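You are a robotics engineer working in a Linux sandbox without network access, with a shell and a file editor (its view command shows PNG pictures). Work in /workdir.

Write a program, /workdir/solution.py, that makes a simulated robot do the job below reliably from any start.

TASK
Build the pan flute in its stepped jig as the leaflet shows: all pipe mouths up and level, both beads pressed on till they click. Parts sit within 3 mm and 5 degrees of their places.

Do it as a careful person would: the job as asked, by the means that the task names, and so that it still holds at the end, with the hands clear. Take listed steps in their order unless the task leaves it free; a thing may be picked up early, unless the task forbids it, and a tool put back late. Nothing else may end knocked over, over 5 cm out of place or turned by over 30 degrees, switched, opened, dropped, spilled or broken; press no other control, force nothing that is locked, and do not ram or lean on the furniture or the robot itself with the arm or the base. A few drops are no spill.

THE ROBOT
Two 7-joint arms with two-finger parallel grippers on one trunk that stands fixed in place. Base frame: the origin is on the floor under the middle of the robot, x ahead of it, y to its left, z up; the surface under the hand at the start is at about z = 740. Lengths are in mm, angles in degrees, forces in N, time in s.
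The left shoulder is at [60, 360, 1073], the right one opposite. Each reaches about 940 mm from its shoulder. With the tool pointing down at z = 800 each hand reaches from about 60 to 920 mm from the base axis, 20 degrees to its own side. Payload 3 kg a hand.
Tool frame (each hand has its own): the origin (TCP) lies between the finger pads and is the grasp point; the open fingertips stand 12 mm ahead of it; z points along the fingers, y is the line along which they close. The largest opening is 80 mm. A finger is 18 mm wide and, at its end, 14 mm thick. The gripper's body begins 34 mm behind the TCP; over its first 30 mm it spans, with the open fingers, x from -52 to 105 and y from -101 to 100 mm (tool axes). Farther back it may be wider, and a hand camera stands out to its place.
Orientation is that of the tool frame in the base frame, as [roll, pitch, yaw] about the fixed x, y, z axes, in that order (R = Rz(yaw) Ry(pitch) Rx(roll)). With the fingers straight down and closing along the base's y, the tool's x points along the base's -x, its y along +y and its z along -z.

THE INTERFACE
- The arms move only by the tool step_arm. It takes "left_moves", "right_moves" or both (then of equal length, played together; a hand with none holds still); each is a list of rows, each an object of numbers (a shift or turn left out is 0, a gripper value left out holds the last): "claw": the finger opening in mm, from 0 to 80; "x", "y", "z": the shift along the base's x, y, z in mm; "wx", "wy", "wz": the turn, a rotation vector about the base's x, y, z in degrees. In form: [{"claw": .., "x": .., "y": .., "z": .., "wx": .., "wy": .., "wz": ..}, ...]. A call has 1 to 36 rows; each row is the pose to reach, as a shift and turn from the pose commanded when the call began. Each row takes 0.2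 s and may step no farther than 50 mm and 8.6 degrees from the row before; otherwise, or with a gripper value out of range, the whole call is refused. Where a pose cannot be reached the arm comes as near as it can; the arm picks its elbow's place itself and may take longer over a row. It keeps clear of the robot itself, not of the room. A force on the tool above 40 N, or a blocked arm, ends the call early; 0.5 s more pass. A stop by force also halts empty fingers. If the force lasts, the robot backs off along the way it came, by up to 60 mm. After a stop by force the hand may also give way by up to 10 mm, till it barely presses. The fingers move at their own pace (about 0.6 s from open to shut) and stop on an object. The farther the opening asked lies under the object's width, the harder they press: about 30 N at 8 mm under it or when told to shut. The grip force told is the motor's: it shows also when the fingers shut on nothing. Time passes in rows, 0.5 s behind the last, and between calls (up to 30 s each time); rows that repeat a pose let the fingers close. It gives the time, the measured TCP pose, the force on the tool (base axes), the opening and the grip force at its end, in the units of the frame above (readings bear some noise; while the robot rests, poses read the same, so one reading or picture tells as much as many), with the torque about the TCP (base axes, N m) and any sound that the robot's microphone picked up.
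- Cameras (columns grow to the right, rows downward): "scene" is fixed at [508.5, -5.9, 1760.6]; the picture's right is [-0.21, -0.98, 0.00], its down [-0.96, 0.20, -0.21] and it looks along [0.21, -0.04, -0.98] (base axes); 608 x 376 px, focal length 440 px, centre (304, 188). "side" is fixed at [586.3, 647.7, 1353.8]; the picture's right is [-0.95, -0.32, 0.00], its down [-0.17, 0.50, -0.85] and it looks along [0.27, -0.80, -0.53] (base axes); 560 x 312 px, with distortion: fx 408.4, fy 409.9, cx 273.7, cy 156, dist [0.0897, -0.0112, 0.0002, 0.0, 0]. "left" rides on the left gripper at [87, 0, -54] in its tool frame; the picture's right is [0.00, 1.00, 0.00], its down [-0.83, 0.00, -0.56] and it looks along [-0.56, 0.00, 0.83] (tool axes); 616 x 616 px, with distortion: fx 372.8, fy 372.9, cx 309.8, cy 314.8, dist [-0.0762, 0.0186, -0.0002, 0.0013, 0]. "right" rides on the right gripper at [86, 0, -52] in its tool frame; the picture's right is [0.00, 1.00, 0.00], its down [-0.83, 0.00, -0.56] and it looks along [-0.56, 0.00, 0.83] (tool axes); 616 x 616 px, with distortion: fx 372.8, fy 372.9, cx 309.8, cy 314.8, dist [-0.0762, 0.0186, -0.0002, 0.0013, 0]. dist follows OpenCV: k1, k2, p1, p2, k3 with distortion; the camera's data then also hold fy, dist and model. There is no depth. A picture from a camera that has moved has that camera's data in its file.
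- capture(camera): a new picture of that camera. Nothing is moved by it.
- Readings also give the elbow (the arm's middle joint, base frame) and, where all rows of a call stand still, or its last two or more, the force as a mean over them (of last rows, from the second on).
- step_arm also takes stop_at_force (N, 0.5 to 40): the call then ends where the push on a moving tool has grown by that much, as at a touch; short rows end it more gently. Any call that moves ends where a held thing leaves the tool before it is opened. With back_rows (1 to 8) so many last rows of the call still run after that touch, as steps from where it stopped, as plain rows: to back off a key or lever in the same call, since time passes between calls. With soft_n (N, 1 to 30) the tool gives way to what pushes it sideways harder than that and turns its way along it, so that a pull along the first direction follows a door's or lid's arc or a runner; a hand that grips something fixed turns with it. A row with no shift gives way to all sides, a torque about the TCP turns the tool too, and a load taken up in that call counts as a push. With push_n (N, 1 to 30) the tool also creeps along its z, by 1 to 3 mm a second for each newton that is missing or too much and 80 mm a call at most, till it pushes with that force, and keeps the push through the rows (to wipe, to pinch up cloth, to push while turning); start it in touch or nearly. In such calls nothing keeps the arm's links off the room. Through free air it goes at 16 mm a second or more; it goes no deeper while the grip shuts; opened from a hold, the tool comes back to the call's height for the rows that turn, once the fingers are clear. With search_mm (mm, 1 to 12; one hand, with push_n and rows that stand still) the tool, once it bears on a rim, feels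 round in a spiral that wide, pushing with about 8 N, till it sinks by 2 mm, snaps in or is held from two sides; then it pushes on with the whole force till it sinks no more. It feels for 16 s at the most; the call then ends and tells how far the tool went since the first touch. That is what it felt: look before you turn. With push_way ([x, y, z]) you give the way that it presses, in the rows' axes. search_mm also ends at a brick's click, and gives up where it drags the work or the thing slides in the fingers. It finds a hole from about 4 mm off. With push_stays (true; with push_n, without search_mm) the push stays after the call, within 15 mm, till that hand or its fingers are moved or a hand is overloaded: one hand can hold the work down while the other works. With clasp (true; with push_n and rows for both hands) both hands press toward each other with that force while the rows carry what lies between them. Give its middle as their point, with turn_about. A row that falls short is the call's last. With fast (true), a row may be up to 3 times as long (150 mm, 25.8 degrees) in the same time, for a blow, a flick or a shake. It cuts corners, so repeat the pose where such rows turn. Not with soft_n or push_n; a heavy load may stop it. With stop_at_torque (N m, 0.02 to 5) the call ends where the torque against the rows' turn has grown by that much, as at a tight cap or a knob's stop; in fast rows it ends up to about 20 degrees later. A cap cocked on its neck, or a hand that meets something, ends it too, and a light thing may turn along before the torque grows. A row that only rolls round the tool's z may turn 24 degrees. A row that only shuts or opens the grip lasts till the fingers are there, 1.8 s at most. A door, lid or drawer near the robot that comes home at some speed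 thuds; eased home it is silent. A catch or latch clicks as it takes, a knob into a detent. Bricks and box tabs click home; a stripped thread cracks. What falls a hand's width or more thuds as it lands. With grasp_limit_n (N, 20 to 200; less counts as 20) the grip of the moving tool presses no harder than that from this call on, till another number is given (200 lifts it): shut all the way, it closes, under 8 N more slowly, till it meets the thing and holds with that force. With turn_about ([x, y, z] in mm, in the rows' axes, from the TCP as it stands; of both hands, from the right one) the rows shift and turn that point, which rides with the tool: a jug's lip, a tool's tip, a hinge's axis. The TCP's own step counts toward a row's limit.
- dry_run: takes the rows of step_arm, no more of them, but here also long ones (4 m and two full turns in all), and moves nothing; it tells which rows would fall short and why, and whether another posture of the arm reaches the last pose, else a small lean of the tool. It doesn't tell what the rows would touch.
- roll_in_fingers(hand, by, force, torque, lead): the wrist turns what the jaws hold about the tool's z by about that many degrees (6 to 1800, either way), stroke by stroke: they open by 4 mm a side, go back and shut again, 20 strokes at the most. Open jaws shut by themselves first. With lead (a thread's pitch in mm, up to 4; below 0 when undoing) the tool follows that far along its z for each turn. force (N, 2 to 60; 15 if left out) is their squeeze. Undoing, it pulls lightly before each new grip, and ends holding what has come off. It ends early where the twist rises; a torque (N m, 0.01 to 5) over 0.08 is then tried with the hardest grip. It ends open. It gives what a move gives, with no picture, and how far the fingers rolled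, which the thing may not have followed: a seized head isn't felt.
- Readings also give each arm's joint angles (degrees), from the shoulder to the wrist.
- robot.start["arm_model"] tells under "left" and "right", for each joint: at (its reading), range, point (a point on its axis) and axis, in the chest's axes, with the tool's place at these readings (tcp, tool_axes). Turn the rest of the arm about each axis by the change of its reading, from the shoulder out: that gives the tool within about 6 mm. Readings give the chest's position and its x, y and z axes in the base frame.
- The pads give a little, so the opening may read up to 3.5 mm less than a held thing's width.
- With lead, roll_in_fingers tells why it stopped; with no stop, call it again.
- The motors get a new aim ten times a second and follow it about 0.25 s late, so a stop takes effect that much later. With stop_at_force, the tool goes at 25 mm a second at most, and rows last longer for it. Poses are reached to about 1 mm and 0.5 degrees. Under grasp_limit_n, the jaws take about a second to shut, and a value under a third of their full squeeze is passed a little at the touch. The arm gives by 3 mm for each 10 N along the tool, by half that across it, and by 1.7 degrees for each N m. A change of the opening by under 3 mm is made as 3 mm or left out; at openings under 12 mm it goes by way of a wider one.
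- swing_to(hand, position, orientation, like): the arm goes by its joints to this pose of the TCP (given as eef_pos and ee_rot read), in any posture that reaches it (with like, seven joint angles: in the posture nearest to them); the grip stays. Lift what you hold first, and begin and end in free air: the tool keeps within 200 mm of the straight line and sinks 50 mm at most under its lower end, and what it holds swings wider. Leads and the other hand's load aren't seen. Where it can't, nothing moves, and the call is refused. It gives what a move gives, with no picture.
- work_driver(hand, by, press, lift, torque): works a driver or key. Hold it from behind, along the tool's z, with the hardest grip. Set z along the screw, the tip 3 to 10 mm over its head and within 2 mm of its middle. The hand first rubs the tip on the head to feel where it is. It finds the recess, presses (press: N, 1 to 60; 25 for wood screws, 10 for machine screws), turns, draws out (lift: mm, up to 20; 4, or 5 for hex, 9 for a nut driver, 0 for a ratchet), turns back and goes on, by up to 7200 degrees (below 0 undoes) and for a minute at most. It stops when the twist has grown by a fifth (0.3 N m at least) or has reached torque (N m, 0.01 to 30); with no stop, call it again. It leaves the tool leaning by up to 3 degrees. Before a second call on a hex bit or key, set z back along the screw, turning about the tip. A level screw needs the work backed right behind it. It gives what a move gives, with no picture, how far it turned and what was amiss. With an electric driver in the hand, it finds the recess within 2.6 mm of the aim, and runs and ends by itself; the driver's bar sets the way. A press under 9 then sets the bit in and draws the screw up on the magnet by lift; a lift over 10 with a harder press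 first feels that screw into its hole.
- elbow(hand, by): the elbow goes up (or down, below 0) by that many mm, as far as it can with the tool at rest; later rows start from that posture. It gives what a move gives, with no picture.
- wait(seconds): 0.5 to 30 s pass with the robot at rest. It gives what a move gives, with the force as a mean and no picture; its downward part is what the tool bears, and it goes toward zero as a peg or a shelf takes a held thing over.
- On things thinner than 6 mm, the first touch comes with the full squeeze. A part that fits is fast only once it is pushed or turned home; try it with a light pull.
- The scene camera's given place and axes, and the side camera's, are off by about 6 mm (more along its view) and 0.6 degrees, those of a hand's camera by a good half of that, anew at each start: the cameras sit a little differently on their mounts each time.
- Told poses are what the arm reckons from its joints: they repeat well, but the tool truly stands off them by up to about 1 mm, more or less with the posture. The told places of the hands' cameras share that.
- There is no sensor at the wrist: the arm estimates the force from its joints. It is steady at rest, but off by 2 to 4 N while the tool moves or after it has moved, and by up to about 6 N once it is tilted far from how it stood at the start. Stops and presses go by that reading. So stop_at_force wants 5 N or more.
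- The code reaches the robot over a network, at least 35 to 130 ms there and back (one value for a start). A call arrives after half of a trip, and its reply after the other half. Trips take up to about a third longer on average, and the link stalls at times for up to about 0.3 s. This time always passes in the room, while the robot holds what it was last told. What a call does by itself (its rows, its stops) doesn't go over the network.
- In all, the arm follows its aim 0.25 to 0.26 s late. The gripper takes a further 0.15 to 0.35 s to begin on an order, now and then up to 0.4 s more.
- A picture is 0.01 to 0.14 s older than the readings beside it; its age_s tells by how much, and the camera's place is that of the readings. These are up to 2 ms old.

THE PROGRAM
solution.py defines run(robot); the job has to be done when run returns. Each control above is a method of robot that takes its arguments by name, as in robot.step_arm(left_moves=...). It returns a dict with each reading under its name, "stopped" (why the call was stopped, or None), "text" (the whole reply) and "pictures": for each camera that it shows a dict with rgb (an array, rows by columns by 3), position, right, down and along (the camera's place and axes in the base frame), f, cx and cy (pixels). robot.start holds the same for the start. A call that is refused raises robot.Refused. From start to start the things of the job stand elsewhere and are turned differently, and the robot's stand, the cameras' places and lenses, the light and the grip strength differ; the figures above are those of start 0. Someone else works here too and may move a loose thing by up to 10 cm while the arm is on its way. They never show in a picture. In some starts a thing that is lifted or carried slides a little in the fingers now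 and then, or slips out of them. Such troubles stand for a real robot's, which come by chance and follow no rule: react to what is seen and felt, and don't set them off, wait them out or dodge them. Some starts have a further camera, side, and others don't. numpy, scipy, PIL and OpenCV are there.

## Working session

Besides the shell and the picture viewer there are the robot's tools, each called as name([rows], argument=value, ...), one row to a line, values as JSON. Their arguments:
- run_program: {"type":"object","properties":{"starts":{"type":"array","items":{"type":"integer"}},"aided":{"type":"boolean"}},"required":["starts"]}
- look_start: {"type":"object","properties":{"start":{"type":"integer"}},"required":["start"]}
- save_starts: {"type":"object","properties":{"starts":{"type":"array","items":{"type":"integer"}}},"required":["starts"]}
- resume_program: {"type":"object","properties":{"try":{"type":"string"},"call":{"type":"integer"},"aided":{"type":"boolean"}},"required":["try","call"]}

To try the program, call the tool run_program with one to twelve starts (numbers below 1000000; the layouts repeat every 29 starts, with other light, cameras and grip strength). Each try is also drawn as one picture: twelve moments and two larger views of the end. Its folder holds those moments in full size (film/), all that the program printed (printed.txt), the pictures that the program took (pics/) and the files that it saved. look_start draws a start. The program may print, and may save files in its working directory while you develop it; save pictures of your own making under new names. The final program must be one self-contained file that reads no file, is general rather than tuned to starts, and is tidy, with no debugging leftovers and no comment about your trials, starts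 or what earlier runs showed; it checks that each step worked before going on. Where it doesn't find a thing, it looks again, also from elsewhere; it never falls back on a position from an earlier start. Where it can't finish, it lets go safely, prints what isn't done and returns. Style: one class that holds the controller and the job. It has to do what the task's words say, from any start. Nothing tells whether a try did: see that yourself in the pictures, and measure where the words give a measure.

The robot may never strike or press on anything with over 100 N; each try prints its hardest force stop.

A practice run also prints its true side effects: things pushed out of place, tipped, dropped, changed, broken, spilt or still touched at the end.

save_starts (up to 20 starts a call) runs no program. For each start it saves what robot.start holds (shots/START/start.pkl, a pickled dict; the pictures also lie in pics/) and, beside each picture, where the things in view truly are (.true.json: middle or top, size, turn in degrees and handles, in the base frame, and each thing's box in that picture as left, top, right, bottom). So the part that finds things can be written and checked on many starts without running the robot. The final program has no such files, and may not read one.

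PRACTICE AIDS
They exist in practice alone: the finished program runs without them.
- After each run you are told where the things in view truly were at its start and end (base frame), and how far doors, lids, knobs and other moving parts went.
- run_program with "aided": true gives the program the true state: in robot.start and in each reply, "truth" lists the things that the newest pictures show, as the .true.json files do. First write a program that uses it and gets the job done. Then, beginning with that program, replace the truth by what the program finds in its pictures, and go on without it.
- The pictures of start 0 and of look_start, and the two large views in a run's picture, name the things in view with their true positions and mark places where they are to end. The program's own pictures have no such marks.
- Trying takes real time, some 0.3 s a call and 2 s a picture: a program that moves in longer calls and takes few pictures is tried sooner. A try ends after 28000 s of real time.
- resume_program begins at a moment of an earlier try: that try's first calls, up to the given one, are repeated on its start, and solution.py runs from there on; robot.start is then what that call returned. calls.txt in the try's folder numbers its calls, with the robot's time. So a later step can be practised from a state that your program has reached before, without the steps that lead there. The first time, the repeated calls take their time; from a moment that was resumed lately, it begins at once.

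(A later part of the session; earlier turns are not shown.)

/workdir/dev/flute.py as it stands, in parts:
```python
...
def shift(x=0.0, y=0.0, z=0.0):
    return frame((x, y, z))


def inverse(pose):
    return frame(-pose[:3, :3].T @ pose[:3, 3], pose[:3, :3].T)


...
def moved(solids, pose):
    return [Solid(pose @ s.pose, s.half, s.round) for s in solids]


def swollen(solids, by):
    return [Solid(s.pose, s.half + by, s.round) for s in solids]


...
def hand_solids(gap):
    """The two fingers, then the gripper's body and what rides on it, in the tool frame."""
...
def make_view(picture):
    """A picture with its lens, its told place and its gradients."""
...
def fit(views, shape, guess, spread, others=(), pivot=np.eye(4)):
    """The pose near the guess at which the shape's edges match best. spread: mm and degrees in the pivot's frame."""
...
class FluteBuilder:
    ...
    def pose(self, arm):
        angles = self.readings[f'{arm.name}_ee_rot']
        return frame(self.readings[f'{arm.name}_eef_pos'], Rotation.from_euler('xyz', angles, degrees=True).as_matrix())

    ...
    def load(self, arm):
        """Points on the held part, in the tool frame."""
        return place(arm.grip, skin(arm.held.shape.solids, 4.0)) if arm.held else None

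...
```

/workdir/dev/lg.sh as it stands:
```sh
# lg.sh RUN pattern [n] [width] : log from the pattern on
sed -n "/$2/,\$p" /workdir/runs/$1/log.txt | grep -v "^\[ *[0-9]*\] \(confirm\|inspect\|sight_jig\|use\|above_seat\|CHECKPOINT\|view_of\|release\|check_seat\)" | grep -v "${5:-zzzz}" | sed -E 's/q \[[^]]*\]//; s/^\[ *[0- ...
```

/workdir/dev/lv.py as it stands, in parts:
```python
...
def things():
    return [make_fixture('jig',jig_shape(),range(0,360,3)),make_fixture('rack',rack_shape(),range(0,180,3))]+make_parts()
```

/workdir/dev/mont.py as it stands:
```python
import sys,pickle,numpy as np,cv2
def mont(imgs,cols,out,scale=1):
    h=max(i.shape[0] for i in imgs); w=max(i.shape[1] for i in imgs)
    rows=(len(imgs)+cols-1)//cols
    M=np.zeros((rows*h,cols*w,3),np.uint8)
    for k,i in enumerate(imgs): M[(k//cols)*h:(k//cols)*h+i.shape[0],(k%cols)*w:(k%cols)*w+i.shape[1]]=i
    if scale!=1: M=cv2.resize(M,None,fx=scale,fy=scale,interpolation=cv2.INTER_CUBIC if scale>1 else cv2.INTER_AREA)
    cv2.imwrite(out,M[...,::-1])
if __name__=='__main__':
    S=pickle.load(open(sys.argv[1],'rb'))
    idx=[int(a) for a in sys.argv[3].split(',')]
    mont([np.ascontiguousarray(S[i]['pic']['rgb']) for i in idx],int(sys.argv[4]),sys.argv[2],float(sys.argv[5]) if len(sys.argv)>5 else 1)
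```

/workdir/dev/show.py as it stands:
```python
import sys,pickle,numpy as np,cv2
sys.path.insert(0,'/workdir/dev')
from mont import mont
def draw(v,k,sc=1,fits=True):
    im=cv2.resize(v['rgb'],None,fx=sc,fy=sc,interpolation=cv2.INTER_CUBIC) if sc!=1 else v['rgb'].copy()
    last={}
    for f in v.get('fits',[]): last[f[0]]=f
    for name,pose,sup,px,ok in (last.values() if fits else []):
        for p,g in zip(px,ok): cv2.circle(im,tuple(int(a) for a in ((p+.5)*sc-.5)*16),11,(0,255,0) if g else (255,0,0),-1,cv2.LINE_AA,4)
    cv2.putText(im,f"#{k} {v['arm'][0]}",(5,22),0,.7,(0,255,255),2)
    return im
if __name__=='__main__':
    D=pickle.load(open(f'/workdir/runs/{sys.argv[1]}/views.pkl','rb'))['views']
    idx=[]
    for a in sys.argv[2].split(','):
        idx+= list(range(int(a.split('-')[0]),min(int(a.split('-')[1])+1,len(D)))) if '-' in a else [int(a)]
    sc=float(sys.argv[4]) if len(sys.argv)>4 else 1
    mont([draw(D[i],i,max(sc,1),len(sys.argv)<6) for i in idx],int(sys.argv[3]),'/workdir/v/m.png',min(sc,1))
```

run_program(starts=[261,264,273,280,283,286], aided=true)

```text
start 261: the program ran to its end; ended at 365 s after 227 calls; force stops 0; side effects: none; picture: runs/023_start261/film.png
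truly, at the start (base frame, mm): pegged flute bar middle [719.0, -247.0, 767.0], turned -2.0 degrees; upper flute bar middle [827.0, -349.0, 747.0], turned -8.0 degrees; flute pipe middle [785.0, 98.0, 812.0], turned -90.0 degrees; flute pipe middle [635.0, 98.0, 805.0], turned -90.0 degrees; flute pipe middle [760.0, 142.0, 798.0], turned -90.0 degrees; flute pipe middle [660.0, 142.0, 795.0], turned -90.0 degrees; flute pipe middle [735.0, 98.0, 790.0], turned -90.0 degrees; flute pipe middle [685.0, 98.0, 785.0], turned -90.0 degrees; flute pipe middle [710.0, 142.0, 780.0], turned -90.0 degrees; locking bead middle [910.0, 118.0, 749.0], turned 25.0 degrees; locking bead middle [656.0, -24.0, 749.0], turned 157.0 degrees; teal gift box left front ear middle [613.0, 336.0, 741.0], turned to -0.0 degrees (shut 90.0, open 0.0); teal gift box inner wall middle [715.0, 278.0, 741.0], turned to -0.0 degrees (shut 90.0, open 0.0); teal gift box wall top middle [715.0, 307.0, 741.0], turned to -0.0 degrees (shut 90.0, open 0.0); teal gift box front wall middle [715.0, 336.0, 741.0], turned to -0.0 degrees (shut 90.0, open 0.0); teal gift box left side middle [613.0, 433.0, 741.0], turned to -0.0 degrees (shut 90.0, open 0.0)
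truly, at the end (base frame, mm): pegged flute bar middle [766.0, -85.0, 859.0], turned -90.0 degrees; upper flute bar middle [765.0, -85.0, 869.0], turned -90.0 degrees; flute pipe middle [765.0, -22.0, 828.0], turned -70.0 degrees; flute pipe middle [766.0, -43.0, 835.0], turned -119.0 degrees; flute pipe middle [766.0, -64.0, 842.0], turned -36.0 degrees; flute pipe middle [765.0, -85.0, 845.0], turned -100.0 degrees; flute pipe middle [765.0, -106.0, 850.0], turned -50.0 degrees; flute pipe middle [766.0, -127.0, 855.0], turned -90.0 degrees; flute pipe middle [765.0, -148.0, 859.0], turned -57.0 degrees; locking bead middle [766.0, 5.0, 885.0], turned -52.0 degrees; locking bead middle [766.0, -175.0, 885.0], turned -164.0 degrees
truly, parts that move: teal gift box left front ear turns from 90 (shut) to 0 (open) degrees: -0 at the start, -0 to -0 on the way, -0 at the end; teal gift box inner wall turns from 90 (shut) to 0 (open) degrees: -0 at the start, -0 to -0 on the way, -0 at the end; teal gift box wall top turns from 90 (shut) to 0 (open) degrees: -0 at the start, -0 to -0 on the way, -0 at the end; teal gift box front wall turns from 90 (shut) to 0 (open) degrees: -0 at the start, -0 to -0 on the way, -0 at the end; teal gift box left side turns from 90 (shut) to 0 (open) degrees: -0 at the start, -0 to -0 on the way, -0 at the end; teal gift box right front ear turns from 90 (shut) to 0 (open) degrees: -0 at the start, -0 to -0 on the way, -0 at the end
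The pan flute is built.
real 411 clock 365.3 clicks 2 leaflets 2

start 264: the program ran to its end; ended at 590 s after 352 calls; force stops 0; side effects: none; picture: runs/023_start264/film.png
truly, at the start (base frame, mm): pegged flute bar middle [626.0, 35.0, 767.0], turned -36.0 degrees; upper flute bar middle [745.0, -251.0, 747.0], turned 161.0 degrees; flute pipe middle [785.0, 148.0, 812.0], turned -90.0 degrees; flute pipe middle [635.0, 148.0, 805.0], turned -90.0 degrees; flute pipe middle [760.0, 192.0, 798.0], turned -90.0 degrees; flute pipe middle [660.0, 192.0, 795.0], turned -90.0 degrees; flute pipe middle [735.0, 148.0, 790.0], turned -90.0 degrees; flute pipe middle [685.0, 148.0, 785.0], turned -90.0 degrees; flute pipe middle [710.0, 192.0, 780.0], turned -90.0 degrees; locking bead middle [816.0, 98.0, 749.0], turned -89.0 degrees; locking bead middle [837.0, -61.0, 749.0], turned 9.0 degrees; teal gift box left front ear middle [613.0, 386.0, 741.0], turned to -0.0 degrees (shut 90.0, open 0.0); teal gift box left side middle [613.0, 483.0, 741.0], turned to -0.0 degrees (shut 90.0, open 0.0); teal gift box wall top middle [715.0, 357.0, 741.0], turned to -0.0 degrees (shut 90.0, open 0.0); teal gift box inner wall middle [715.0, 328.0, 741.0], turned to -0.0 degrees (shut 90.0, open 0.0); teal gift box front wall middle [715.0, 386.0, 741.0], turned to -0.0 degrees (shut 90.0, open 0.0)
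truly, at the end (base frame, mm): pegged flute bar middle [766.0, -35.0, 859.0], turned 90.0 degrees; upper flute bar middle [766.0, -35.0, 869.0], turned -90.0 degrees; flute pipe middle [765.0, 27.0, 827.0], turned -109.0 degrees; flute pipe middle [766.0, 7.0, 835.0], turned -120.0 degrees; flute pipe middle [765.0, -14.0, 842.0], turned -120.0 degrees; flute pipe middle [765.0, -35.0, 845.0], turned -140.0 degrees; flute pipe middle [766.0, -57.0, 850.0], turned -130.0 degrees; flute pipe middle [766.0, -77.0, 855.0], turned -30.0 degrees; flute pipe middle [765.0, -98.0, 859.0], turned -31.0 degrees; locking bead middle [766.0, 55.0, 885.0], turned -33.0 degrees; locking bead middle [765.0, -125.0, 885.0], turned 112.0 degrees
truly, parts that move: teal gift box left front ear turns from 90 (shut) to 0 (open) degrees: -0 at the start, -0 to -0 on the way, -0 at the end; teal gift box left side turns from 90 (shut) to 0 (open) degrees: -0 at the start, -0 to -0 on the way, -0 at the end; teal gift box wall top turns from 90 (shut) to 0 (open) degrees: -0 at the start, -0 to -0 on the way, -0 at the end; teal gift box inner wall turns from 90 (shut) to 0 (open) degrees: -0 at the start, -0 to -0 on the way, -0 at the end; teal gift box front wall turns from 90 (shut) to 0 (open) degrees: -0 at the start, -0 to -0 on the way, -0 at the end; teal gift box right front ear turns from 90 (shut) to 0 (open) degrees: -0 at the start, -0 to -0 on the way, -0 at the end
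rake t=92..192 left first bead
rake t=192..260 left second bead
rake t=403..450 right first bead
The pan flute is built.
real 699 clock 590.4 clicks 2 leaflets 2

start 273: the program ran to its end; ended at 617 s after 370 calls; force stops 0; side effects: none; picture: runs/023_start273/film.png
truly, at the start (base frame, mm): pegged flute bar middle [701.0, -223.0, 767.0], turned 8.0 degrees; upper flute bar middle [751.0, -301.0, 747.0], turned 0.0 degrees; flute pipe middle [835.0, 148.0, 812.0], turned -90.0 degrees; flute pipe middle [685.0, 148.0, 805.0], turned -90.0 degrees; flute pipe middle [810.0, 192.0, 798.0], turned -90.0 degrees; flute pipe middle [710.0, 192.0, 795.0], turned -90.0 degrees; flute pipe middle [785.0, 148.0, 790.0], turned -90.0 degrees; flute pipe middle [735.0, 148.0, 785.0], turned -90.0 degrees; flute pipe middle [760.0, 192.0, 780.0], turned -90.0 degrees; locking bead middle [890.0, 74.0, 749.0], turned -28.0 degrees; locking bead middle [728.0, 21.0, 749.0], turned 154.0 degrees; teal gift box left front ear middle [663.0, 386.0, 741.0], turned to -0.0 degrees (shut 90.0, open 0.0); teal gift box inner wall middle [765.0, 328.0, 741.0], turned to -0.0 degrees (shut 90.0, open 0.0); teal gift box wall top middle [765.0, 357.0, 741.0], turned to -0.0 degrees (shut 90.0, open 0.0); teal gift box left side middle [663.0, 483.0, 741.0], turned to -0.0 degrees (shut 90.0, open 0.0); teal gift box front wall middle [765.0, 386.0, 741.0], turned to -0.0 degrees (shut 90.0, open 0.0)
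truly, at the end (base frame, mm): pegged flute bar middle [816.0, -35.0, 859.0], turned 90.0 degrees; upper flute bar middle [816.0, -35.0, 869.0], turned 90.0 degrees; flute pipe middle [815.0, 28.0, 828.0], turned -101.0 degrees; flute pipe middle [816.0, 7.0, 835.0], turned -90.0 degrees; flute pipe middle [816.0, -14.0, 842.0], turned -129.0 degrees; flute pipe middle [816.0, -35.0, 845.0], turned -50.0 degrees; flute pipe middle [816.0, -56.0, 850.0], turned -40.0 degrees; flute pipe middle [816.0, -77.0, 855.0], turned -20.0 degrees; flute pipe middle [816.0, -99.0, 859.0], turned -30.0 degrees; locking bead middle [816.0, 55.0, 885.0], turned -18.0 degrees; locking bead middle [816.0, -125.0, 885.0], turned -176.0 degrees
truly, parts that move: teal gift box left front ear turns from 90 (shut) to 0 (open) degrees: -0 at the start, -0 to -0 on the way, -0 at the end; teal gift box inner wall turns from 90 (shut) to 0 (open) degrees: -0 at the start, -0 to -0 on the way, -0 at the end; teal gift box wall top turns from 90 (shut) to 0 (open) degrees: -0 at the start, -0 to -0 on the way, -0 at the end; teal gift box left side turns from 90 (shut) to 0 (open) degrees: -0 at the start, -0 to -0 on the way, -0 at the end; teal gift box front wall turns from 90 (shut) to 0 (open) degrees: -0 at the start, -0 to -0 on the way, -0 at the end; teal gift box right front ear turns from 90 (shut) to 0 (open) degrees: -0 at the start, -0 to -0 on the way, -0 at the end
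TROUBLE t=56 n=28 pegged bar : the pegged bar is not in the fingers as it was
empty_hand t=58..75 right
rake t=131..275 left second bead
The pan flute is built.
real 707 clock 616.6 clicks 2 leaflets 1

start 280: the program ran to its end; ended at 568 s after 265 calls; force stops 0; side effects: none; picture: runs/023_start280/film.png
truly, at the start (base frame, mm): pegged flute bar middle [715.0, -279.0, 767.0], turned 4.0 degrees; upper flute bar middle [714.0, -346.0, 747.0], turned -175.0 degrees; flute pipe middle [785.0, 98.0, 812.0], turned -90.0 degrees; flute pipe middle [635.0, 98.0, 805.0], turned -90.0 degrees; flute pipe middle [760.0, 142.0, 798.0], turned -90.0 degrees; flute pipe middle [660.0, 142.0, 795.0], turned -90.0 degrees; flute pipe middle [735.0, 98.0, 790.0], turned -90.0 degrees; flute pipe middle [685.0, 98.0, 785.0], turned -90.0 degrees; flute pipe middle [710.0, 142.0, 780.0], turned -90.0 degrees; locking bead middle [831.0, -67.0, 749.0], turned -100.0 degrees; locking bead middle [570.0, -95.0, 749.0], turned 168.0 degrees; teal gift box left front ear middle [613.0, 336.0, 741.0], turned to -0.0 degrees (shut 90.0, open 0.0); teal gift box inner wall middle [715.0, 278.0, 741.0], turned to -0.0 degrees (shut 90.0, open 0.0); teal gift box wall top middle [715.0, 307.0, 741.0], turned to -0.0 degrees (shut 90.0, open 0.0); teal gift box front wall middle [715.0, 336.0, 741.0], turned to -0.0 degrees (shut 90.0, open 0.0); teal gift box left side middle [613.0, 433.0, 741.0], turned to -0.0 degrees (shut 90.0, open 0.0)
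truly, at the end (base frame, mm): pegged flute bar middle [765.0, -85.0, 859.0], turned -90.0 degrees; upper flute bar middle [714.0, -346.0, 747.0], turned -175.0 degrees; flute pipe middle [765.0, -22.0, 828.0], turned -65.0 degrees; flute pipe middle [766.0, -43.0, 835.0], turned -79.0 degrees; flute pipe middle [765.0, -64.0, 842.0], turned -18.0 degrees; flute pipe middle [765.0, -85.0, 845.0], turned -101.0 degrees; flute pipe middle [923.0, -32.0, 748.0], turned -86.0 degrees; flute pipe middle [685.0, 98.0, 785.0], turned -90.0 degrees; flute pipe middle [710.0, 142.0, 780.0], turned -90.0 degrees; locking bead middle [833.0, -244.0, 749.0], turned -113.0 degrees; locking bead middle [570.0, -95.0, 749.0], turned 168.0 degrees
truly, parts that move: teal gift box left front ear turns from 90 (shut) to 0 (open) degrees: -0 at the start, -0 to -0 on the way, -0 at the end; teal gift box inner wall turns from 90 (shut) to 0 (open) degrees: -0 at the start, -0 to -0 on the way, -0 at the end; teal gift box wall top turns from 90 (shut) to 0 (open) degrees: -0 at the start, -0 to -0 on the way, -0 at the end; teal gift box front wall turns from 90 (shut) to 0 (open) degrees: -0 at the start, -0 to -0 on the way, -0 at the end; teal gift box left side turns from 90 (shut) to 0 (open) degrees: -0 at the start, -0 to -0 on the way, -0 at the end; teal gift box right front ear turns from 90 (shut) to 0 (open) degrees: -0 at the start, -0 to -0 on the way, -0 at the end
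rake t=79..217 right second bead
TROUBLE t=243 n=141 orange pipe : the orange pipe slipped out of the fingers
seek t=244..267 orange pipe
TROUBLE t=384 n=217 teal pipe : the teal pipe is not in the fingers as it was
TROUBLE t=404 n=219 right : the teal pipe slipped out of the fingers
empty_hand t=386..404 right
seek t=404..432 teal pipe
TROUBLE t=432 n=227 teal pipe : no hand can take the teal pipe from where it lies
seek t=439..464 teal pipe
TROUBLE t=464 n=236 teal pipe : no hand can take the teal pipe from where it lies
seek t=471..495 teal pipe
TROUBLE t=495 n=245 teal pipe : no hand can take the teal pipe from where it lies
seek t=502..526 teal pipe
TROUBLE t=526 n=254 teal pipe : no hand can take the teal pipe from where it lies
seek t=532..557 teal pipe
TROUBLE t=557 n=263 teal pipe : no hand can take the teal pipe from where it lies
Not in place: teal pipe, blue pipe, purple pipe, upper bar, first bead, second bead (no hand can take the teal pipe from where it lies).
real 629 clock 568.1 clicks 0 leaflets 1

start 283: the program ran to its end; ended at 509 s after 318 calls; force stops 0; side effects: none; picture: runs/023_start283/film.png
truly, at the start (base frame, mm): pegged flute bar middle [575.0, 115.0, 767.0], turned 166.0 degrees; upper flute bar middle [331.0, -53.0, 747.0], turned -74.0 degrees; flute pipe middle [748.0, -35.0, 812.0], turned 180.0 degrees; flute pipe middle [748.0, 115.0, 805.0], turned 180.0 degrees; flute pipe middle [792.0, -10.0, 798.0], turned 180.0 degrees; flute pipe middle [792.0, 90.0, 795.0], turned 180.0 degrees; flute pipe middle [748.0, 15.0, 790.0], turned 180.0 degrees; flute pipe middle [748.0, 65.0, 785.0], turned 180.0 degrees; flute pipe middle [792.0, 40.0, 780.0], turned 180.0 degrees; locking bead middle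 [865.0, -14.0, 749.0], turned 14.0 degrees; locking bead middle [614.0, -121.0, 749.0], turned 94.0 degrees; leaflet middle [626.0, -255.0, 873.0], turned -177.0 degrees
truly, at the end (base frame, mm): pegged flute bar middle [566.0, -15.0, 859.0], turned 0.0 degrees; upper flute bar middle [565.0, -15.0, 869.0], turned 0.0 degrees; flute pipe middle [628.0, -15.0, 828.0], turned 149.0 degrees; flute pipe middle [608.0, -15.0, 835.0], turned 141.0 degrees; flute pipe middle [586.0, -15.0, 842.0], turned 158.0 degrees; flute pipe middle [566.0, -15.0, 845.0], turned -120.0 degrees; flute pipe middle [545.0, -15.0, 850.0], turned -89.0 degrees; flute pipe middle [524.0, -15.0, 855.0], turned 88.0 degrees; flute pipe middle [502.0, -15.0, 859.0], turned -141.0 degrees; locking bead middle [656.0, -15.0, 885.0], turned 98.0 degrees; locking bead middle [476.0, -15.0, 885.0], turned -53.0 degrees
truly, parts that move: teal gift box inner wall turns from 90 (shut) to 0 (open) degrees: -0 at the start, -0 to -0 on the way, -0 at the end; teal gift box right front ear turns from 90 (shut) to 0 (open) degrees: -0 at the start, -0 to -0 on the way, -0 at the end; teal gift box wall top turns from 90 (shut) to 0 (open) degrees: -0 at the start, -0 to -0 on the way, -0 at the end; teal gift box front wall turns from 90 (shut) to 0 (open) degrees: -0 at the start, -0 to -0 on the way, -0 at the end; teal gift box left front ear turns from 90 (shut) to 0 (open) degrees: -0 at the start, -0 to -0 on the way, -0 at the end
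move_aside t=25..66 first bead
rake t=105..178 right second bead
press t=443..453 first bead
seek t=484..504 second bead
The pan flute is built.
real 595 clock 509.4 clicks 2 leaflets 2

start 286: the program ran to its end; ended at 409 s after 262 calls; force stops 0; side effects: none; picture: runs/023_start286/film.png
truly, at the start (base frame, mm): pegged flute bar middle [386.0, 46.0, 767.0], turned -112.0 degrees; upper flute bar middle [276.0, 35.0, 747.0], turned -106.0 degrees; flute pipe middle [698.0, -85.0, 812.0], turned 180.0 degrees; flute pipe middle [698.0, 65.0, 805.0], turned 180.0 degrees; flute pipe middle [742.0, -60.0, 798.0], turned 180.0 degrees; flute pipe middle [742.0, 40.0, 795.0], turned 180.0 degrees; flute pipe middle [698.0, -35.0, 790.0], turned 180.0 degrees; flute pipe middle [698.0, 15.0, 785.0], turned 180.0 degrees; flute pipe middle [742.0, -10.0, 780.0], turned 180.0 degrees; locking bead middle [566.0, 76.0, 749.0], turned 41.0 degrees; locking bead middle [412.0, -130.0, 749.0], turned -92.0 degrees; leaflet middle [596.0, -315.0, 873.0], turned 176.0 degrees
truly, at the end (base frame, mm): pegged flute bar middle [515.0, -65.0, 859.0], turned -180.0 degrees; upper flute bar middle [516.0, -65.0, 869.0], turned -180.0 degrees; flute pipe middle [578.0, -66.0, 828.0], turned 150.0 degrees; flute pipe middle [557.0, -65.0, 835.0], turned 111.0 degrees; flute pipe middle [537.0, -65.0, 841.0], turned 120.0 degrees; flute pipe middle [516.0, -66.0, 845.0], turned 109.0 degrees; flute pipe middle [495.0, -65.0, 850.0], turned 120.0 degrees; flute pipe middle [473.0, -65.0, 855.0], turned 111.0 degrees; flute pipe middle [452.0, -65.0, 859.0], turned 120.0 degrees; locking bead middle [605.0, -65.0, 885.0], turned -22.0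 degrees; locking bead middle [425.0, -66.0, 885.0], turned -161.0 degrees
truly, parts that move: teal gift box inner wall turns from 90 (shut) to 0 (open) degrees: -0 at the start, -0 to -0 on the way, -0 at the end; teal gift box wall top turns from 90 (shut) to 0 (open) degrees: -0 at the start, -0 to -0 on the way, -0 at the end; teal gift box right front ear turns from 90 (shut) to 0 (open) degrees: -0 at the start, -0 to -0 on the way, -0 at the end; teal gift box front wall turns from 90 (shut) to 0 (open) degrees: -0 at the start, -0 to -0 on the way, -0 at the end; teal gift box left front ear turns from 90 (shut) to 0 (open) degrees: -0 at the start, -0 to -0 on the way, -0 at the end
rake t=68..108 right second bead
seek t=332..352 first bead
The pan flute is built.
real 468 clock 408.9 clicks 2 leaflets 2
```

```bash
cd /workdir; sh dev/lg.sh 023_start280 "pick teal pipe" 44 230 "TRUE\|zzz" | grep -v "^ \[" | grep -v "^travel\|^park"; echo =====;  sh dev/lg.sh 023_start280 "pick orange pipe" 44 230 "TRUE\|zzz" | grep -v "^ \[" | grep  "play\|RAISED" | head -12
```

```text
pick teal pipe 
 play r n=22 claw=25 t=368.4 at [736.1 97. 874.5] err [ 0.5 -0.5 0. 0.1 -0.3 -0.2] F [0.7, 0.5, 0.2] gap 25.0 0.1 
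 look #58
 fit teal pipe [58] sup 0.94 n 94 at [735.9 98. 745. ] 0.0 d [ 0.27 0.52 -0.51 -0.02 -0.02 0. ] 0.0s
 play r n=1 t=369.4 at [736.5 98.4 865.1] err [ 0.7 0.4 0.6 0.1 -0.3 -0.2] F [0.1, 1.3, 0.5] gap 25.0 0.0 
 play r n=10 {'saf': 8} t=372.1 at [735.7 98. 819.4] err [-0.1 -0. 0.4 0.1 -0.3 -0.2] F [-0.7, 0.0, 0.8] gap 25.0 0.0 
 look #59
 fit teal pipe [59] sup 0.87 n 78 at [735.7 97.9 744.9] 0.0 d [-0.02 -0.16 -0.12 0.08 0.19 -0. ] 0.0s
 play r n=3 claw=0 t=373.9 at [735.7 98. 819.5] err [-0.1 -0. 0.5 0.1 -0.3 -0.2] F [-0.6, 0.0, 1.1] gap 16.0 27.6 
 play r n=5 t=375.5 at [736.1 97.8 874.8] err [ 0.3 -0.2 0.3 0.1 -0.3 -0.3] F [-0.8, 1.7, -1.2] gap 14.6 27.7 
 look #60
 fit teal pipe [60] sup 0.44 n 124 at [736.1 98. 800.5] -0.1 d [-0.6 0.03 -0.19 -0.1 0.39 0.03] 0.0s
 fit teal pipe [60] sup 0.65 n 125 at [734.4 98. 804.3] -0.1 d [-5.64 0.06 -2.42 -0.07 4.98 0.02] 0.0s
seat right
 play r n=26 t=381.8 at [ 797.1 -111. 932. ] err [ 0. -0. 0.1 0.1 -0. -0.3] F [-1.2, 1.8, -1.0] gap 14.6 28.1 
 look #61
 fit teal pipe [61] sup 0.40 n 122 at [ 798. -105.2 863.4] 79.8 d [-0.84 0.05 -1.47 0.03 -0.58 -0.01] 0.0s
 fit teal pipe [61] sup 0.56 n 115 at [ 797.9 -105.6 858.5] 79.8 d [-0.29 -0.12 3.49 -0.15 0.77 0.09] 0.0s
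 fit whole [61] sup 0.81 n 671 at [765.7 -85.4 739.8] -90.1 d [ 0.06 0.02 -0.42 -0.03 -0.05 -0.12] 0.1s
 play r n=4 t=383.5 at [ 764.9 -112.5 933.5] err [ 0.3 -0.2 0.2 -0. -0.2 -0.1] F [0.5, 1.3, -1.9] gap 15.0 28.5 
 look #62
 fit teal pipe [62] sup 0.43 n 118 at [ 763. -107.6 859. ] 79.9 d [ 0.84 1.6 0.67 -1.07 0.92 0.29] 0.0s
 fit teal pipe [62] sup 0.42 n 117 at [ 762.6 -109.7 859.1] 80.1 d [ 1.99 1.01 0.12 -1.54 1.52 0.37] 0.0s
seat RAISED the teal pipe is not in the fingers as it was
fetch RAISED the teal pipe is not in the fingers as it was
TROUBLE the teal pipe is not in the fingers as it was
 play r n=6 t=385.6 at [ 764.5 -112.7 994.4] err [-0.1 -0.4 -0.1 0. 0.1 -0.1] F [-1.4, -0.1, -1.1] gap 14.4 28.6 
empty_hand right
free_places teal pipe [0. 0. 0.]
free_places -> [..] 1.4s
free_places teal pipe [ 0. 45. 8.]
free_places -> [..] 15.4s
set_down right [..]
 play! r n=22 t=404.5 at [741. 2.4 991.8] F [0.3, 0.7, 0.1] gap 0.0 {'stopped': 'stopped in row 8 (right hand): the held thing left the tool; the commanded pose is now the measured one', 'heard': 'thud', 'stopped in row 8 (right h
set_down RAISED the teal pipe slipped out of the fingers
TROUBLE the teal pipe slipped out of the fingers
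=====
 play r n=8 claw=25 t=235.8 at [635.9 98.5 904.5] err [ 0.2 1.2 0. -0.2 -0.2 0.1] F [-0.2, 0.0, -1.0] gap 25.1 0.0 
 play r n=1 t=236.9 at [635.6 97.1 895. ] err [ 0.2 -0.5 0.5 0. -0.1 0. ] F [-0.1, 2.5, -0.4] gap 25.1 0.1 
 play r n=10 {'saf': 8} t=239.5 at [635.5 97.3 849.6] err [ 0.1 -0.3 0.2 0. -0.1 0. ] F [-0.5, 0.3, 0.2] gap 25.1 0.2 
 play r n=3 claw=0 t=241.4 at [635.6 97.3 849.8] err [ 0.2 -0.3 0.4 0. -0.1 0. ] F [-0.4, 0.2, 0.3] gap 16.0 27.5 
 play! r n=5 t=242.8 at [635.7 98.1 899.6] F [-0.2, 3.1, 0.3] gap 0.0 {'stopped': 'stopped in row 5 (right hand): the held thing left the tool; the commanded pose is now the measured one', 'stopped in row 5 (right hand)': 'the hel
pick RAISED the orange pipe slipped out of the fingers
fetch RAISED the orange pipe slipped out of the fingers
 play r n=5 t=244.4 at [636.1 97.5 955. ] err [ 0.4 -0.6 0.4 -0.1 0.1 -0. ] F [0.5, 0.5, -0.1] gap 0.0 21.5 
 play r n=17 claw=80 t=248.6 at [ 616.6 100.5 1019.3] err [-0.1 -0.5 -0.3 -0. -0.1 -0. ] F [-0.4, 0.5, -0.2] gap 79.5 0.0 
 play r n=17 claw=80 t=252.9 at [ 638.2 34.6 1012.5] err [-0. -0.7 0. -0.1 0.1 0.2] F [-1.2, 1.4, -0.2] gap 79.5 0.0 
 play r n=19 claw=80 t=261.9 at [619.8 103.6 946.9] err [-0.1 -0.6 0. 0.1 0.2 0. ] F [-0.7, 1.5, -0.4] gap 79.5 0.1 
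 play r n=20 claw=80 t=266.9 at [642.9 80.5 946.6] err [ 0.5 -0.2 -0.3 0.1 0.1 0.2] F [-1.3, 1.8, 0.5] gap 79.5 0.1 
```

```bash
cd /workdir; python dev/show.py 023_start280 59-62 2 1.3; grep -A3 "look #6[0-2]" runs/023_start280/log.txt | grep -v "^--" | cut -c1-100 | head -3; python - <<'E'
import pickle
D=pickle.load(open('/workdir/runs/023_start280/views.pkl','rb'))['views']
for k in (59,60,61,62):
    print(k,D[k]['tool'][:3,3].round(1),[(t['centre'],t['tilt']) for t in D[k]['truth'] if 'pipe' in t['name'] and t['size'][2]==90])
E
```

```text
[  427]   look #60
[  427]     fit teal pipe [60] sup 0.44 n 124 at [736.1  98.  800.5] -0.1 d [-0.6   0.03 -0.19 -0.1 
[  427]     fit teal pipe [60] sup 0.65 n 125 at [734.4  98.  804.3] -0.1 d [-5.64  0.06 -2.42 -0.07
59 [735.7  98.  819.4] [([735.0, 98.0, 790.0], 0)]
60 [736.1  97.8 874.8] [([735.0, 98.0, 822.0], 0)]
61 [ 797.1 -111.   932. ] [([798.0, -106.0, 879.0], 6)]
62 [ 764.9 -112.5  933.5] [([776.0, -107.0, 881.0], 17)]
```

View /workdir/v/m.png

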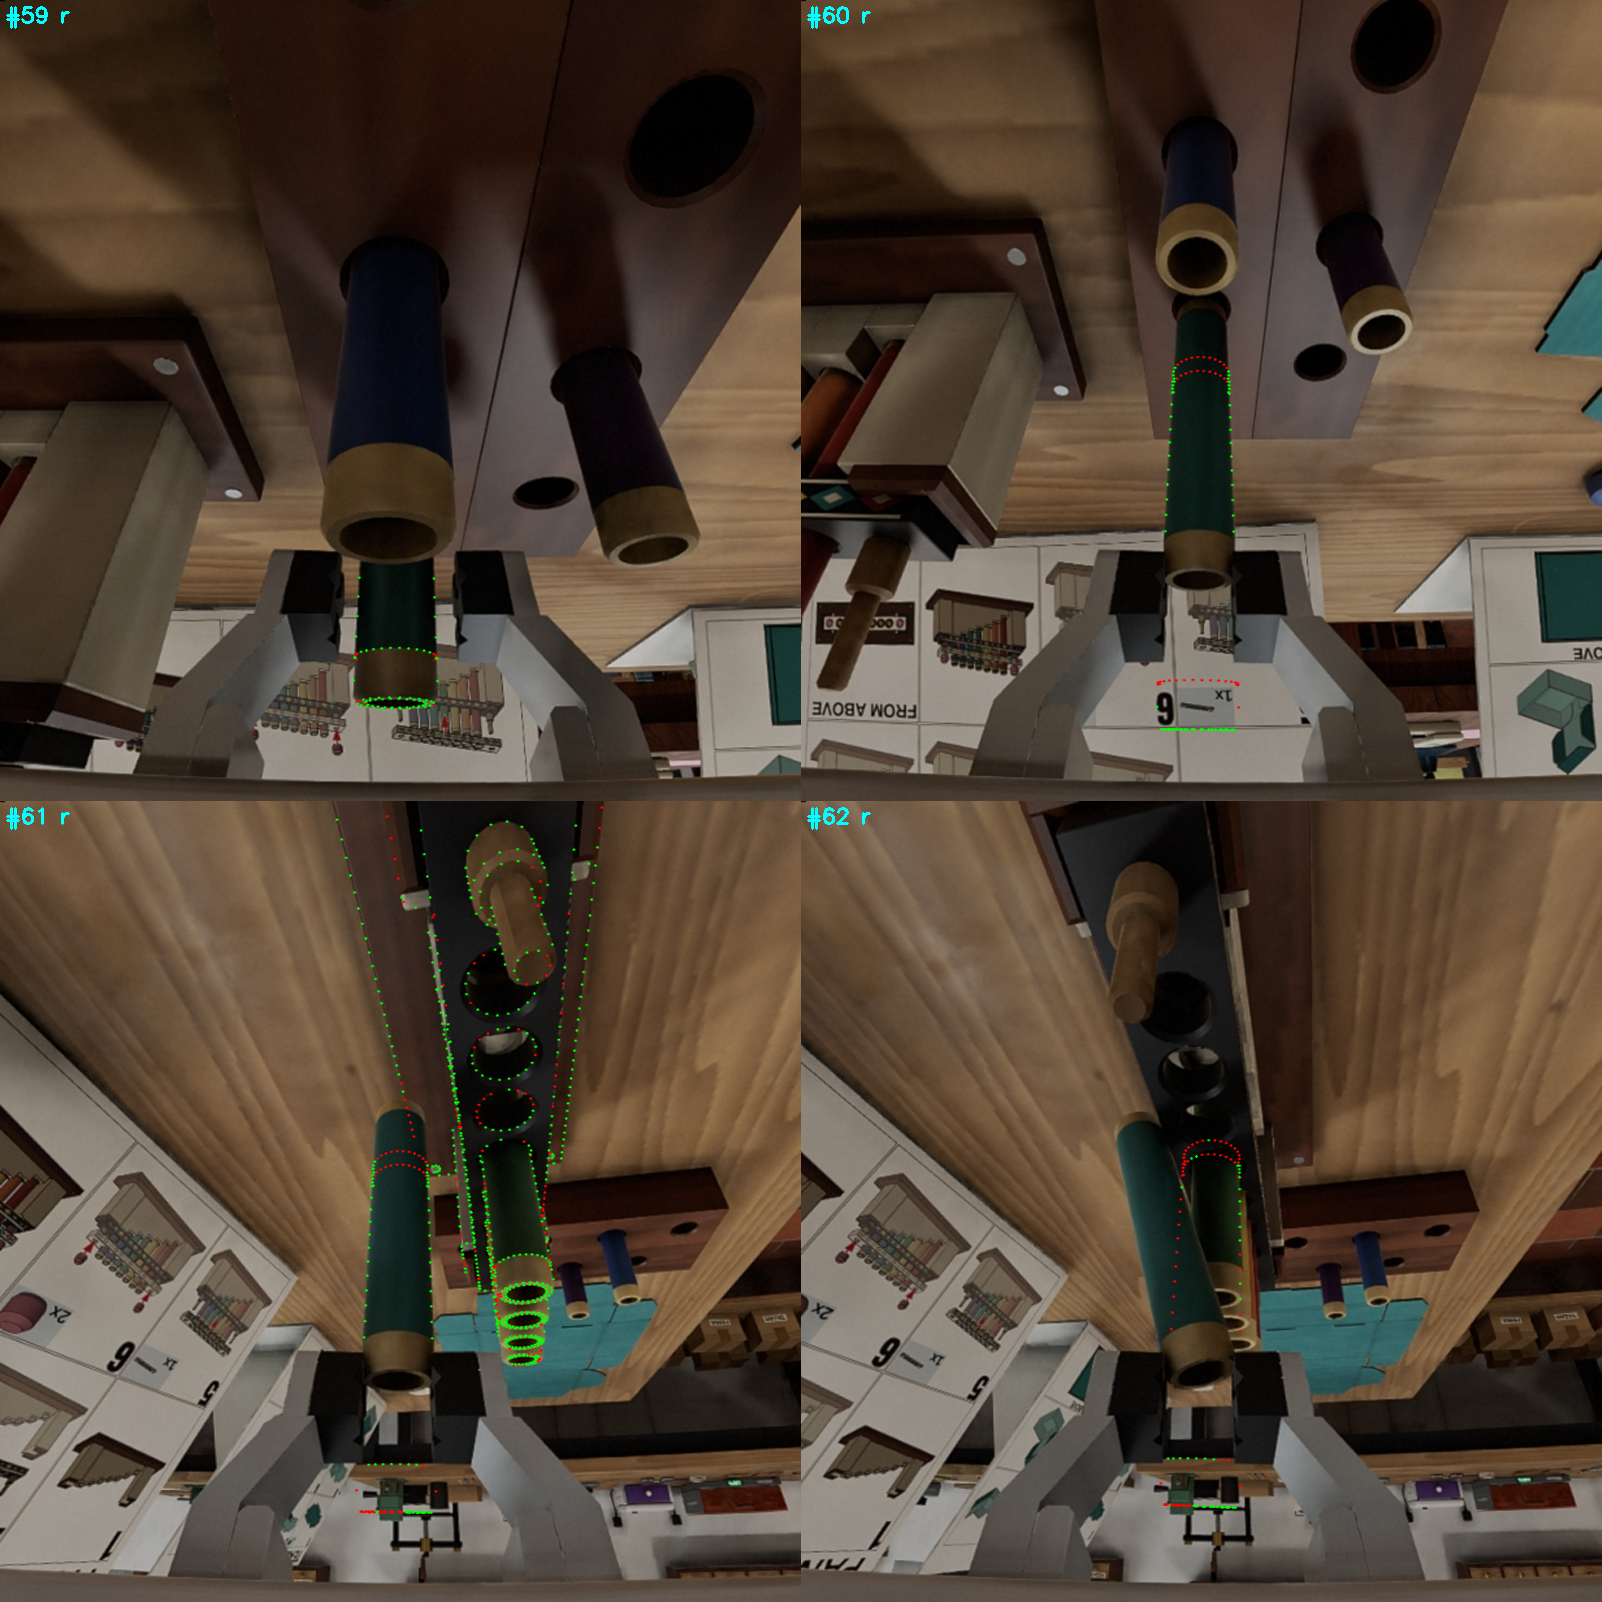

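```bash
cd /workdir; sh dev/lg.sh 023_start273 "pick pegged bar" 22 200 "TRUE\|zzz" | grep -v "^ \[" | grep -v "^travel\|^park"; python - <<'E'
import pickle
D=pickle.load(open('/workdir/runs/023_start273/views.pkl','rb'))['views']
for k in range(10,16):
    print(k,D[k]['tool'][:3,3].round(1),[(t['centre'],t['yaw'],t['tilt']) for t in D[k]['truth'] if 'pegged' in t['name']])
E
grep -a "leaflet" runs/023_start273/log.txt runs/023_start280/log.txt | cut -c1-170;  python dev/show.py 023_start273 0-4,12-14 4 0.7
```

```text
pick pegged bar 
 play r n=12 claw=37 t=39.4 at [ 680.6 -225. 811.8] err [-0.2 -0.3 -0.1 0.3 0.2 -0. ] F [1.6, -1.9, 2.3] gap 37.4 0.1 
 look #5
 fit pegged bar [5] sup 0.83 n 340 at [ 701.9 -222.2 739.8] 7.7 d [ 0.28 -0.31 -0.45 -0.01 0.05 0.02] 0.0s
 play r n=1 t=40.3 at [ 680.8 -224.9 802.1] err [-0.3 0.2 0.2 0.3 0.2 -0. ] F [1.0, -1.7, 0.7] gap 37.4 0.1 
 play r n=10 {'saf': 8} t=42.9 at [ 681.7 -225.2 756.6] err [ 0.6 -0.1 0.2 0.3 0.1 -0. ] F [2.5, -0.4, 0.1] gap 37.4 0.0 
 look #6
 fit pegged bar [6] sup 0.46 n 74 at [ 702.6 -222.1 739.8] 7.8 d [ 0.73 0.11 0.02 0.06 -0.27 0.05] 0.0s
 play r n=3 claw=0 t=44.6 at [ 681.6 -225.1 756.3] err [ 0.5 -0. -0.1 0.3 0.2 -0. ] F [2.1, -0.7, 0.1] gap 27.7 23.9 
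 play r n=5 t=46.3 at [ 680.8 -225.2 811.3] err [-0.3 -0.1 0. 0.3 0.2 -0. ] F [1.7, -2.7, -0.1] gap 27.7 23.9 
 look #7
 fit pegged bar [7] sup 0.50 n 73 at [ 701.8 -221.9 795. ] 7.7 d [-0.69 0.46 0.23 -0.03 -0.2 0.08] 0.0s
 fit pegged bar [7] sup 0.51 n 73 at [ 701.8 -221.9 795. ] 7.7 d [-0.7 0.47 0.22 -0.04 -0.2 0.07] 0.0s
seat right
 play r n=23 t=51.7 at [784.9 -56.6 870. ] err [ 0.7 -0.3 -0.4 -0. 0.1 0.3] F [1.2, -2.1, 3.4] gap 27.7 24.2 
 look #8
 fit pegged bar [8] sup 0.57 n 73 at [784.4 -35.4 853.6] 90.1 d [-0.67 0.4 0.22 -0.15 -0.22 0.16] 0.0s
10 [816.  -56.  851.1] [([816.0, -36.0, 862.0], 90.0, 2)]
11 [ 666.1 -134.3  796.6] [([676.0, -117.0, 807.0], 60.0, 2)]
12 [ 665.4 -134.3  810.6] [([676.0, -117.0, 767.0], 60.0, 0)]
13 [ 665.8 -134.1  810.4] [([676.0, -117.0, 767.0], 60.0, 0)]
14 [ 665.3 -134.4  756.1] [([676.0, -117.0, 767.0], 60.0, 0)]
15 [ 664.9 -134.   811.8] [([675.0, -117.0, 822.0], 60.0, 0)]
runs/023_start273/log.txt:[   24] spot leaflet [#0,#1,#2,#3,#4] [815.9 -35.2 740. ] 750 8.0
runs/023_start273/log.txt:[   25] spot leaflet [#0,#1,#2,#3,#4] [815.9 -35.2 740. ] 750 8.0
runs/023_start280/log.txt:[   20] spot leaflet [#0,#1,#2,#3,#4] [765.7 -85.2 740.2] 750 8.0
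runs/023_start280/log.txt:[   22] spot leaflet [#0,#1,#2,#3,#4] [765.7 -85.2 740.2] 750 8.0
```

View /workdir/v/m.png

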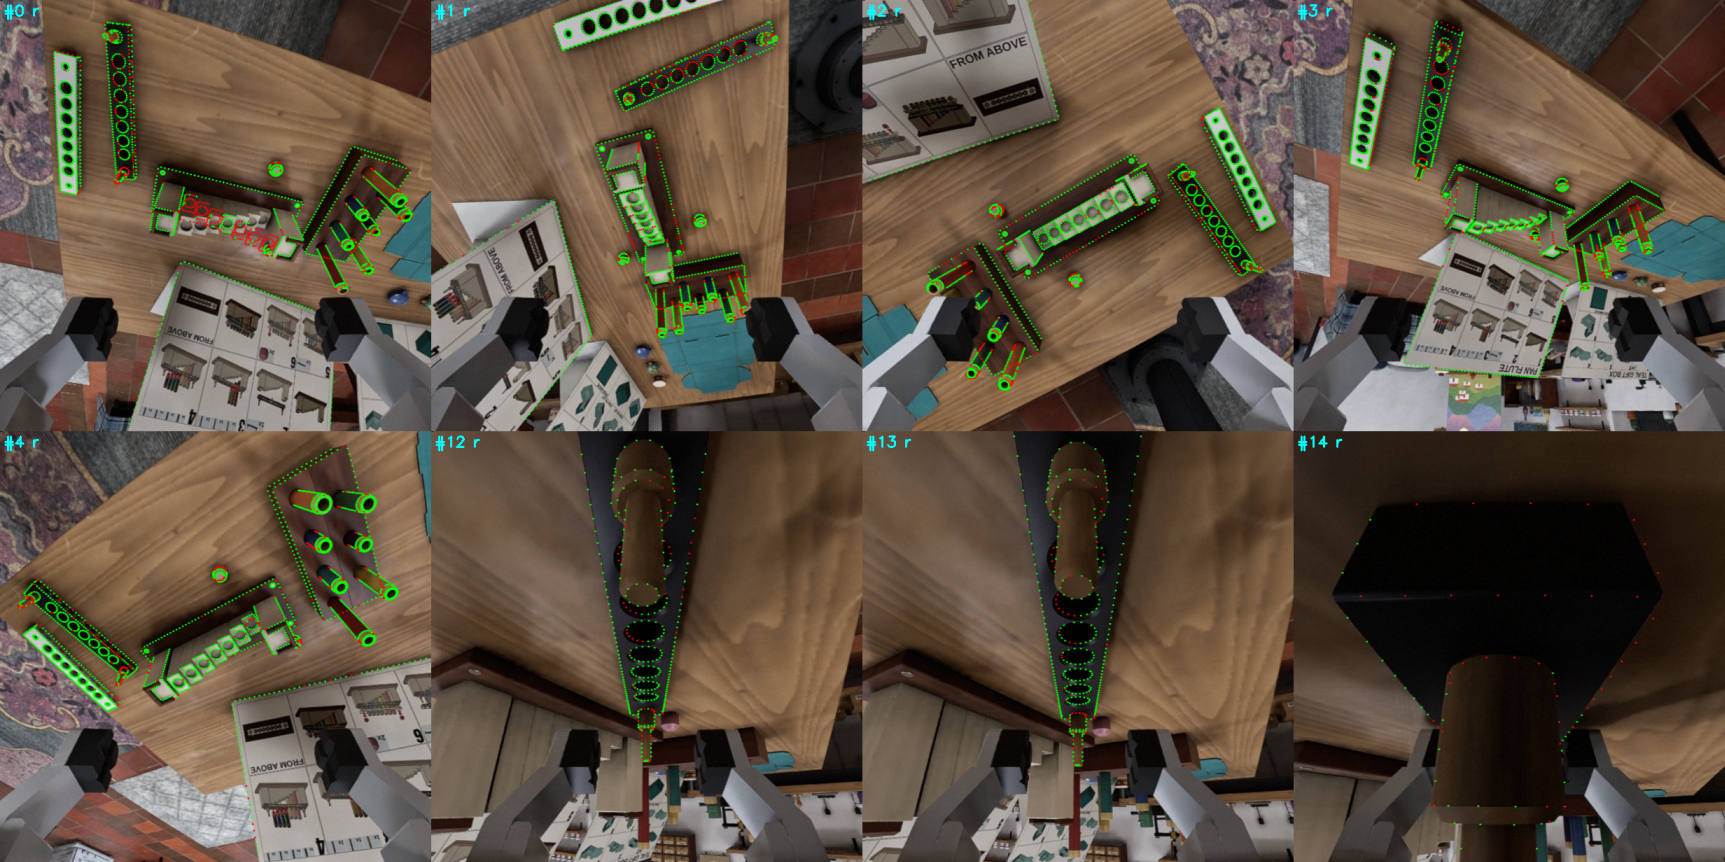

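```bash
cd /workdir; cat > dev/mk_hand.py <<'E'
import sys; sys.path.insert(0,'/workdir/dev')
import pickle,glob,numpy as np
out=[]
for r in sorted(glob.glob('/workdir/runs/02[0234]_*')+glob.glob('/workdir/runs/01[89]_*')):
    try: D=pickle.load(open(r+'/views.pkl','rb'))
    except Exception: continue
    n=0
    for k,d in enumerate(D['views']):
        if d['held'] and d.get('grip') is not None:
            n+=1
            fits=[f for f in d.get('fits',[]) if f[0]==d['held']]
            low=fits and min(f[2] for f in fits)<.6
            if low or n%5==0: out.append(dict(d,run=r.split('/')[-1],k=k,mount=D['mount'][d['arm']],fits=[f[:3] for f in fits]))
pickle.dump(out,open('/workdir/dev/hand.pkl','wb')); print(len(out))
E
python dev/mk_hand.py; cat > dev/t_inhand.py <<'E'
import sys; sys.path.insert(0,'/workdir/dev')
from lv import *; import flute
H=pickle.load(open('/workdir/dev/hand.pkl','rb')); TH={t.name:t for t in things()}
def mk(d,gamma=None):
    A=d['pose'][:3,:3]; rgb=d['rgb']
    if gamma: rgb=gamma(rgb.astype(np.float32))
    v=make_view(dict(rgb=rgb,position=d['pose'][:3,3],right=A[:,0],down=A[:,1],along=A[:,2],f=d['focal'][0],fy=d['focal'][1],cx=d['centre'][0],cy=d['centre'][1],dist=d['dist']))
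    v.solids=swollen(moved(hand_solids(d['gap'])[:7],d['tool']),1.0); return v
def others(d): return [s for n,p in d['things'].items() if p is not None and n!=d['held'] for s in moved(TH[n].shape.solids,p)]
if __name__=='__main__':
    G={'lin':None,'log60':lambda r:150*np.log1p(r/60),'log25':lambda r:100*np.log1p(r/25)}
    R={}
    for d in H:
        part=TH[d['held']]; key=part.kind if part.kind!='bar' else part.name; o=others(d)
        for g,fn in G.items():
            v=mk(d,fn); pose=d['tool']@d['grip']
            a=fit([v],part.shape,pose,(0.7,0.8,0.6,0.7,0.9,0.7),o,inverse(d['grip']))
            b=fit([v],part.shape,shift(z=-9)@pose@(shift(x=5) if part.kind=='bar' else np.eye(4)),(1,1,1,1,1,1),o,inverse(d['grip']))
            R.setdefault((key,g),[]).append((a.support,b.support))
    for k in sorted(R):
        A=np.array(R[k]); print(k,len(A),'true',np.percentile(A[:,0],[0,5,25,50]).round(2),'false',np.percentile(A[:,1],[50,90,100]).round(2),'margin',np.percentile(A[:,0]-A[:,1],[2,10,50]).round(2))
E
python dev/t_inhand.py
```

```text
199
('bead', 'lin') 30 true [0.54 0.54 0.6  0.66] false [0.16 0.23 0.28] margin [0.36 0.38 0.5 ]
('bead', 'log25') 30 true [0.55 0.58 0.61 0.7 ] false [0.21 0.29 0.39] margin [0.34 0.41 0.49]
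('bead', 'log60') 30 true [0.55 0.58 0.63 0.71] false [0.21 0.3  0.35] margin [0.38 0.39 0.5 ]
('pegged bar', 'lin') 15 true [0.32 0.37 0.48 0.57] false [0.06 0.21 0.22] margin [0.32 0.36 0.51]
('pegged bar', 'log25') 15 true [0.44 0.45 0.53 0.59] false [0.14 0.27 0.28] margin [0.34 0.36 0.48]
('pegged bar', 'log60') 15 true [0.41 0.43 0.52 0.59] false [0.11 0.24 0.25] margin [0.36 0.38 0.51]
('pipe', 'lin') 141 true [0.08 0.4  0.77 0.83] false [0.48 0.65 0.94] margin [-0.15  0.09  0.34]
('pipe', 'log25') 141 true [0.13 0.38 0.78 0.84] false [0.48 0.68 0.94] margin [-0.12  0.07  0.34]
('pipe', 'log60') 141 true [0.13 0.43 0.79 0.85] false [0.48 0.67 0.94] margin [-0.13  0.1   0.35]
('upper bar', 'lin') 13 true [0.87 0.9  0.93 0.95] false [0.26 0.75 0.81] margin [0.16 0.18 0.68]
('upper bar', 'log25') 13 true [0.88 0.91 0.92 0.95] false [0.26 0.75 0.8 ] margin [0.16 0.17 0.68]
('upper bar', 'log60') 13 true [0.86 0.9  0.93 0.95] false [0.26 0.75 0.77] margin [0.15 0.2  0.67]
```

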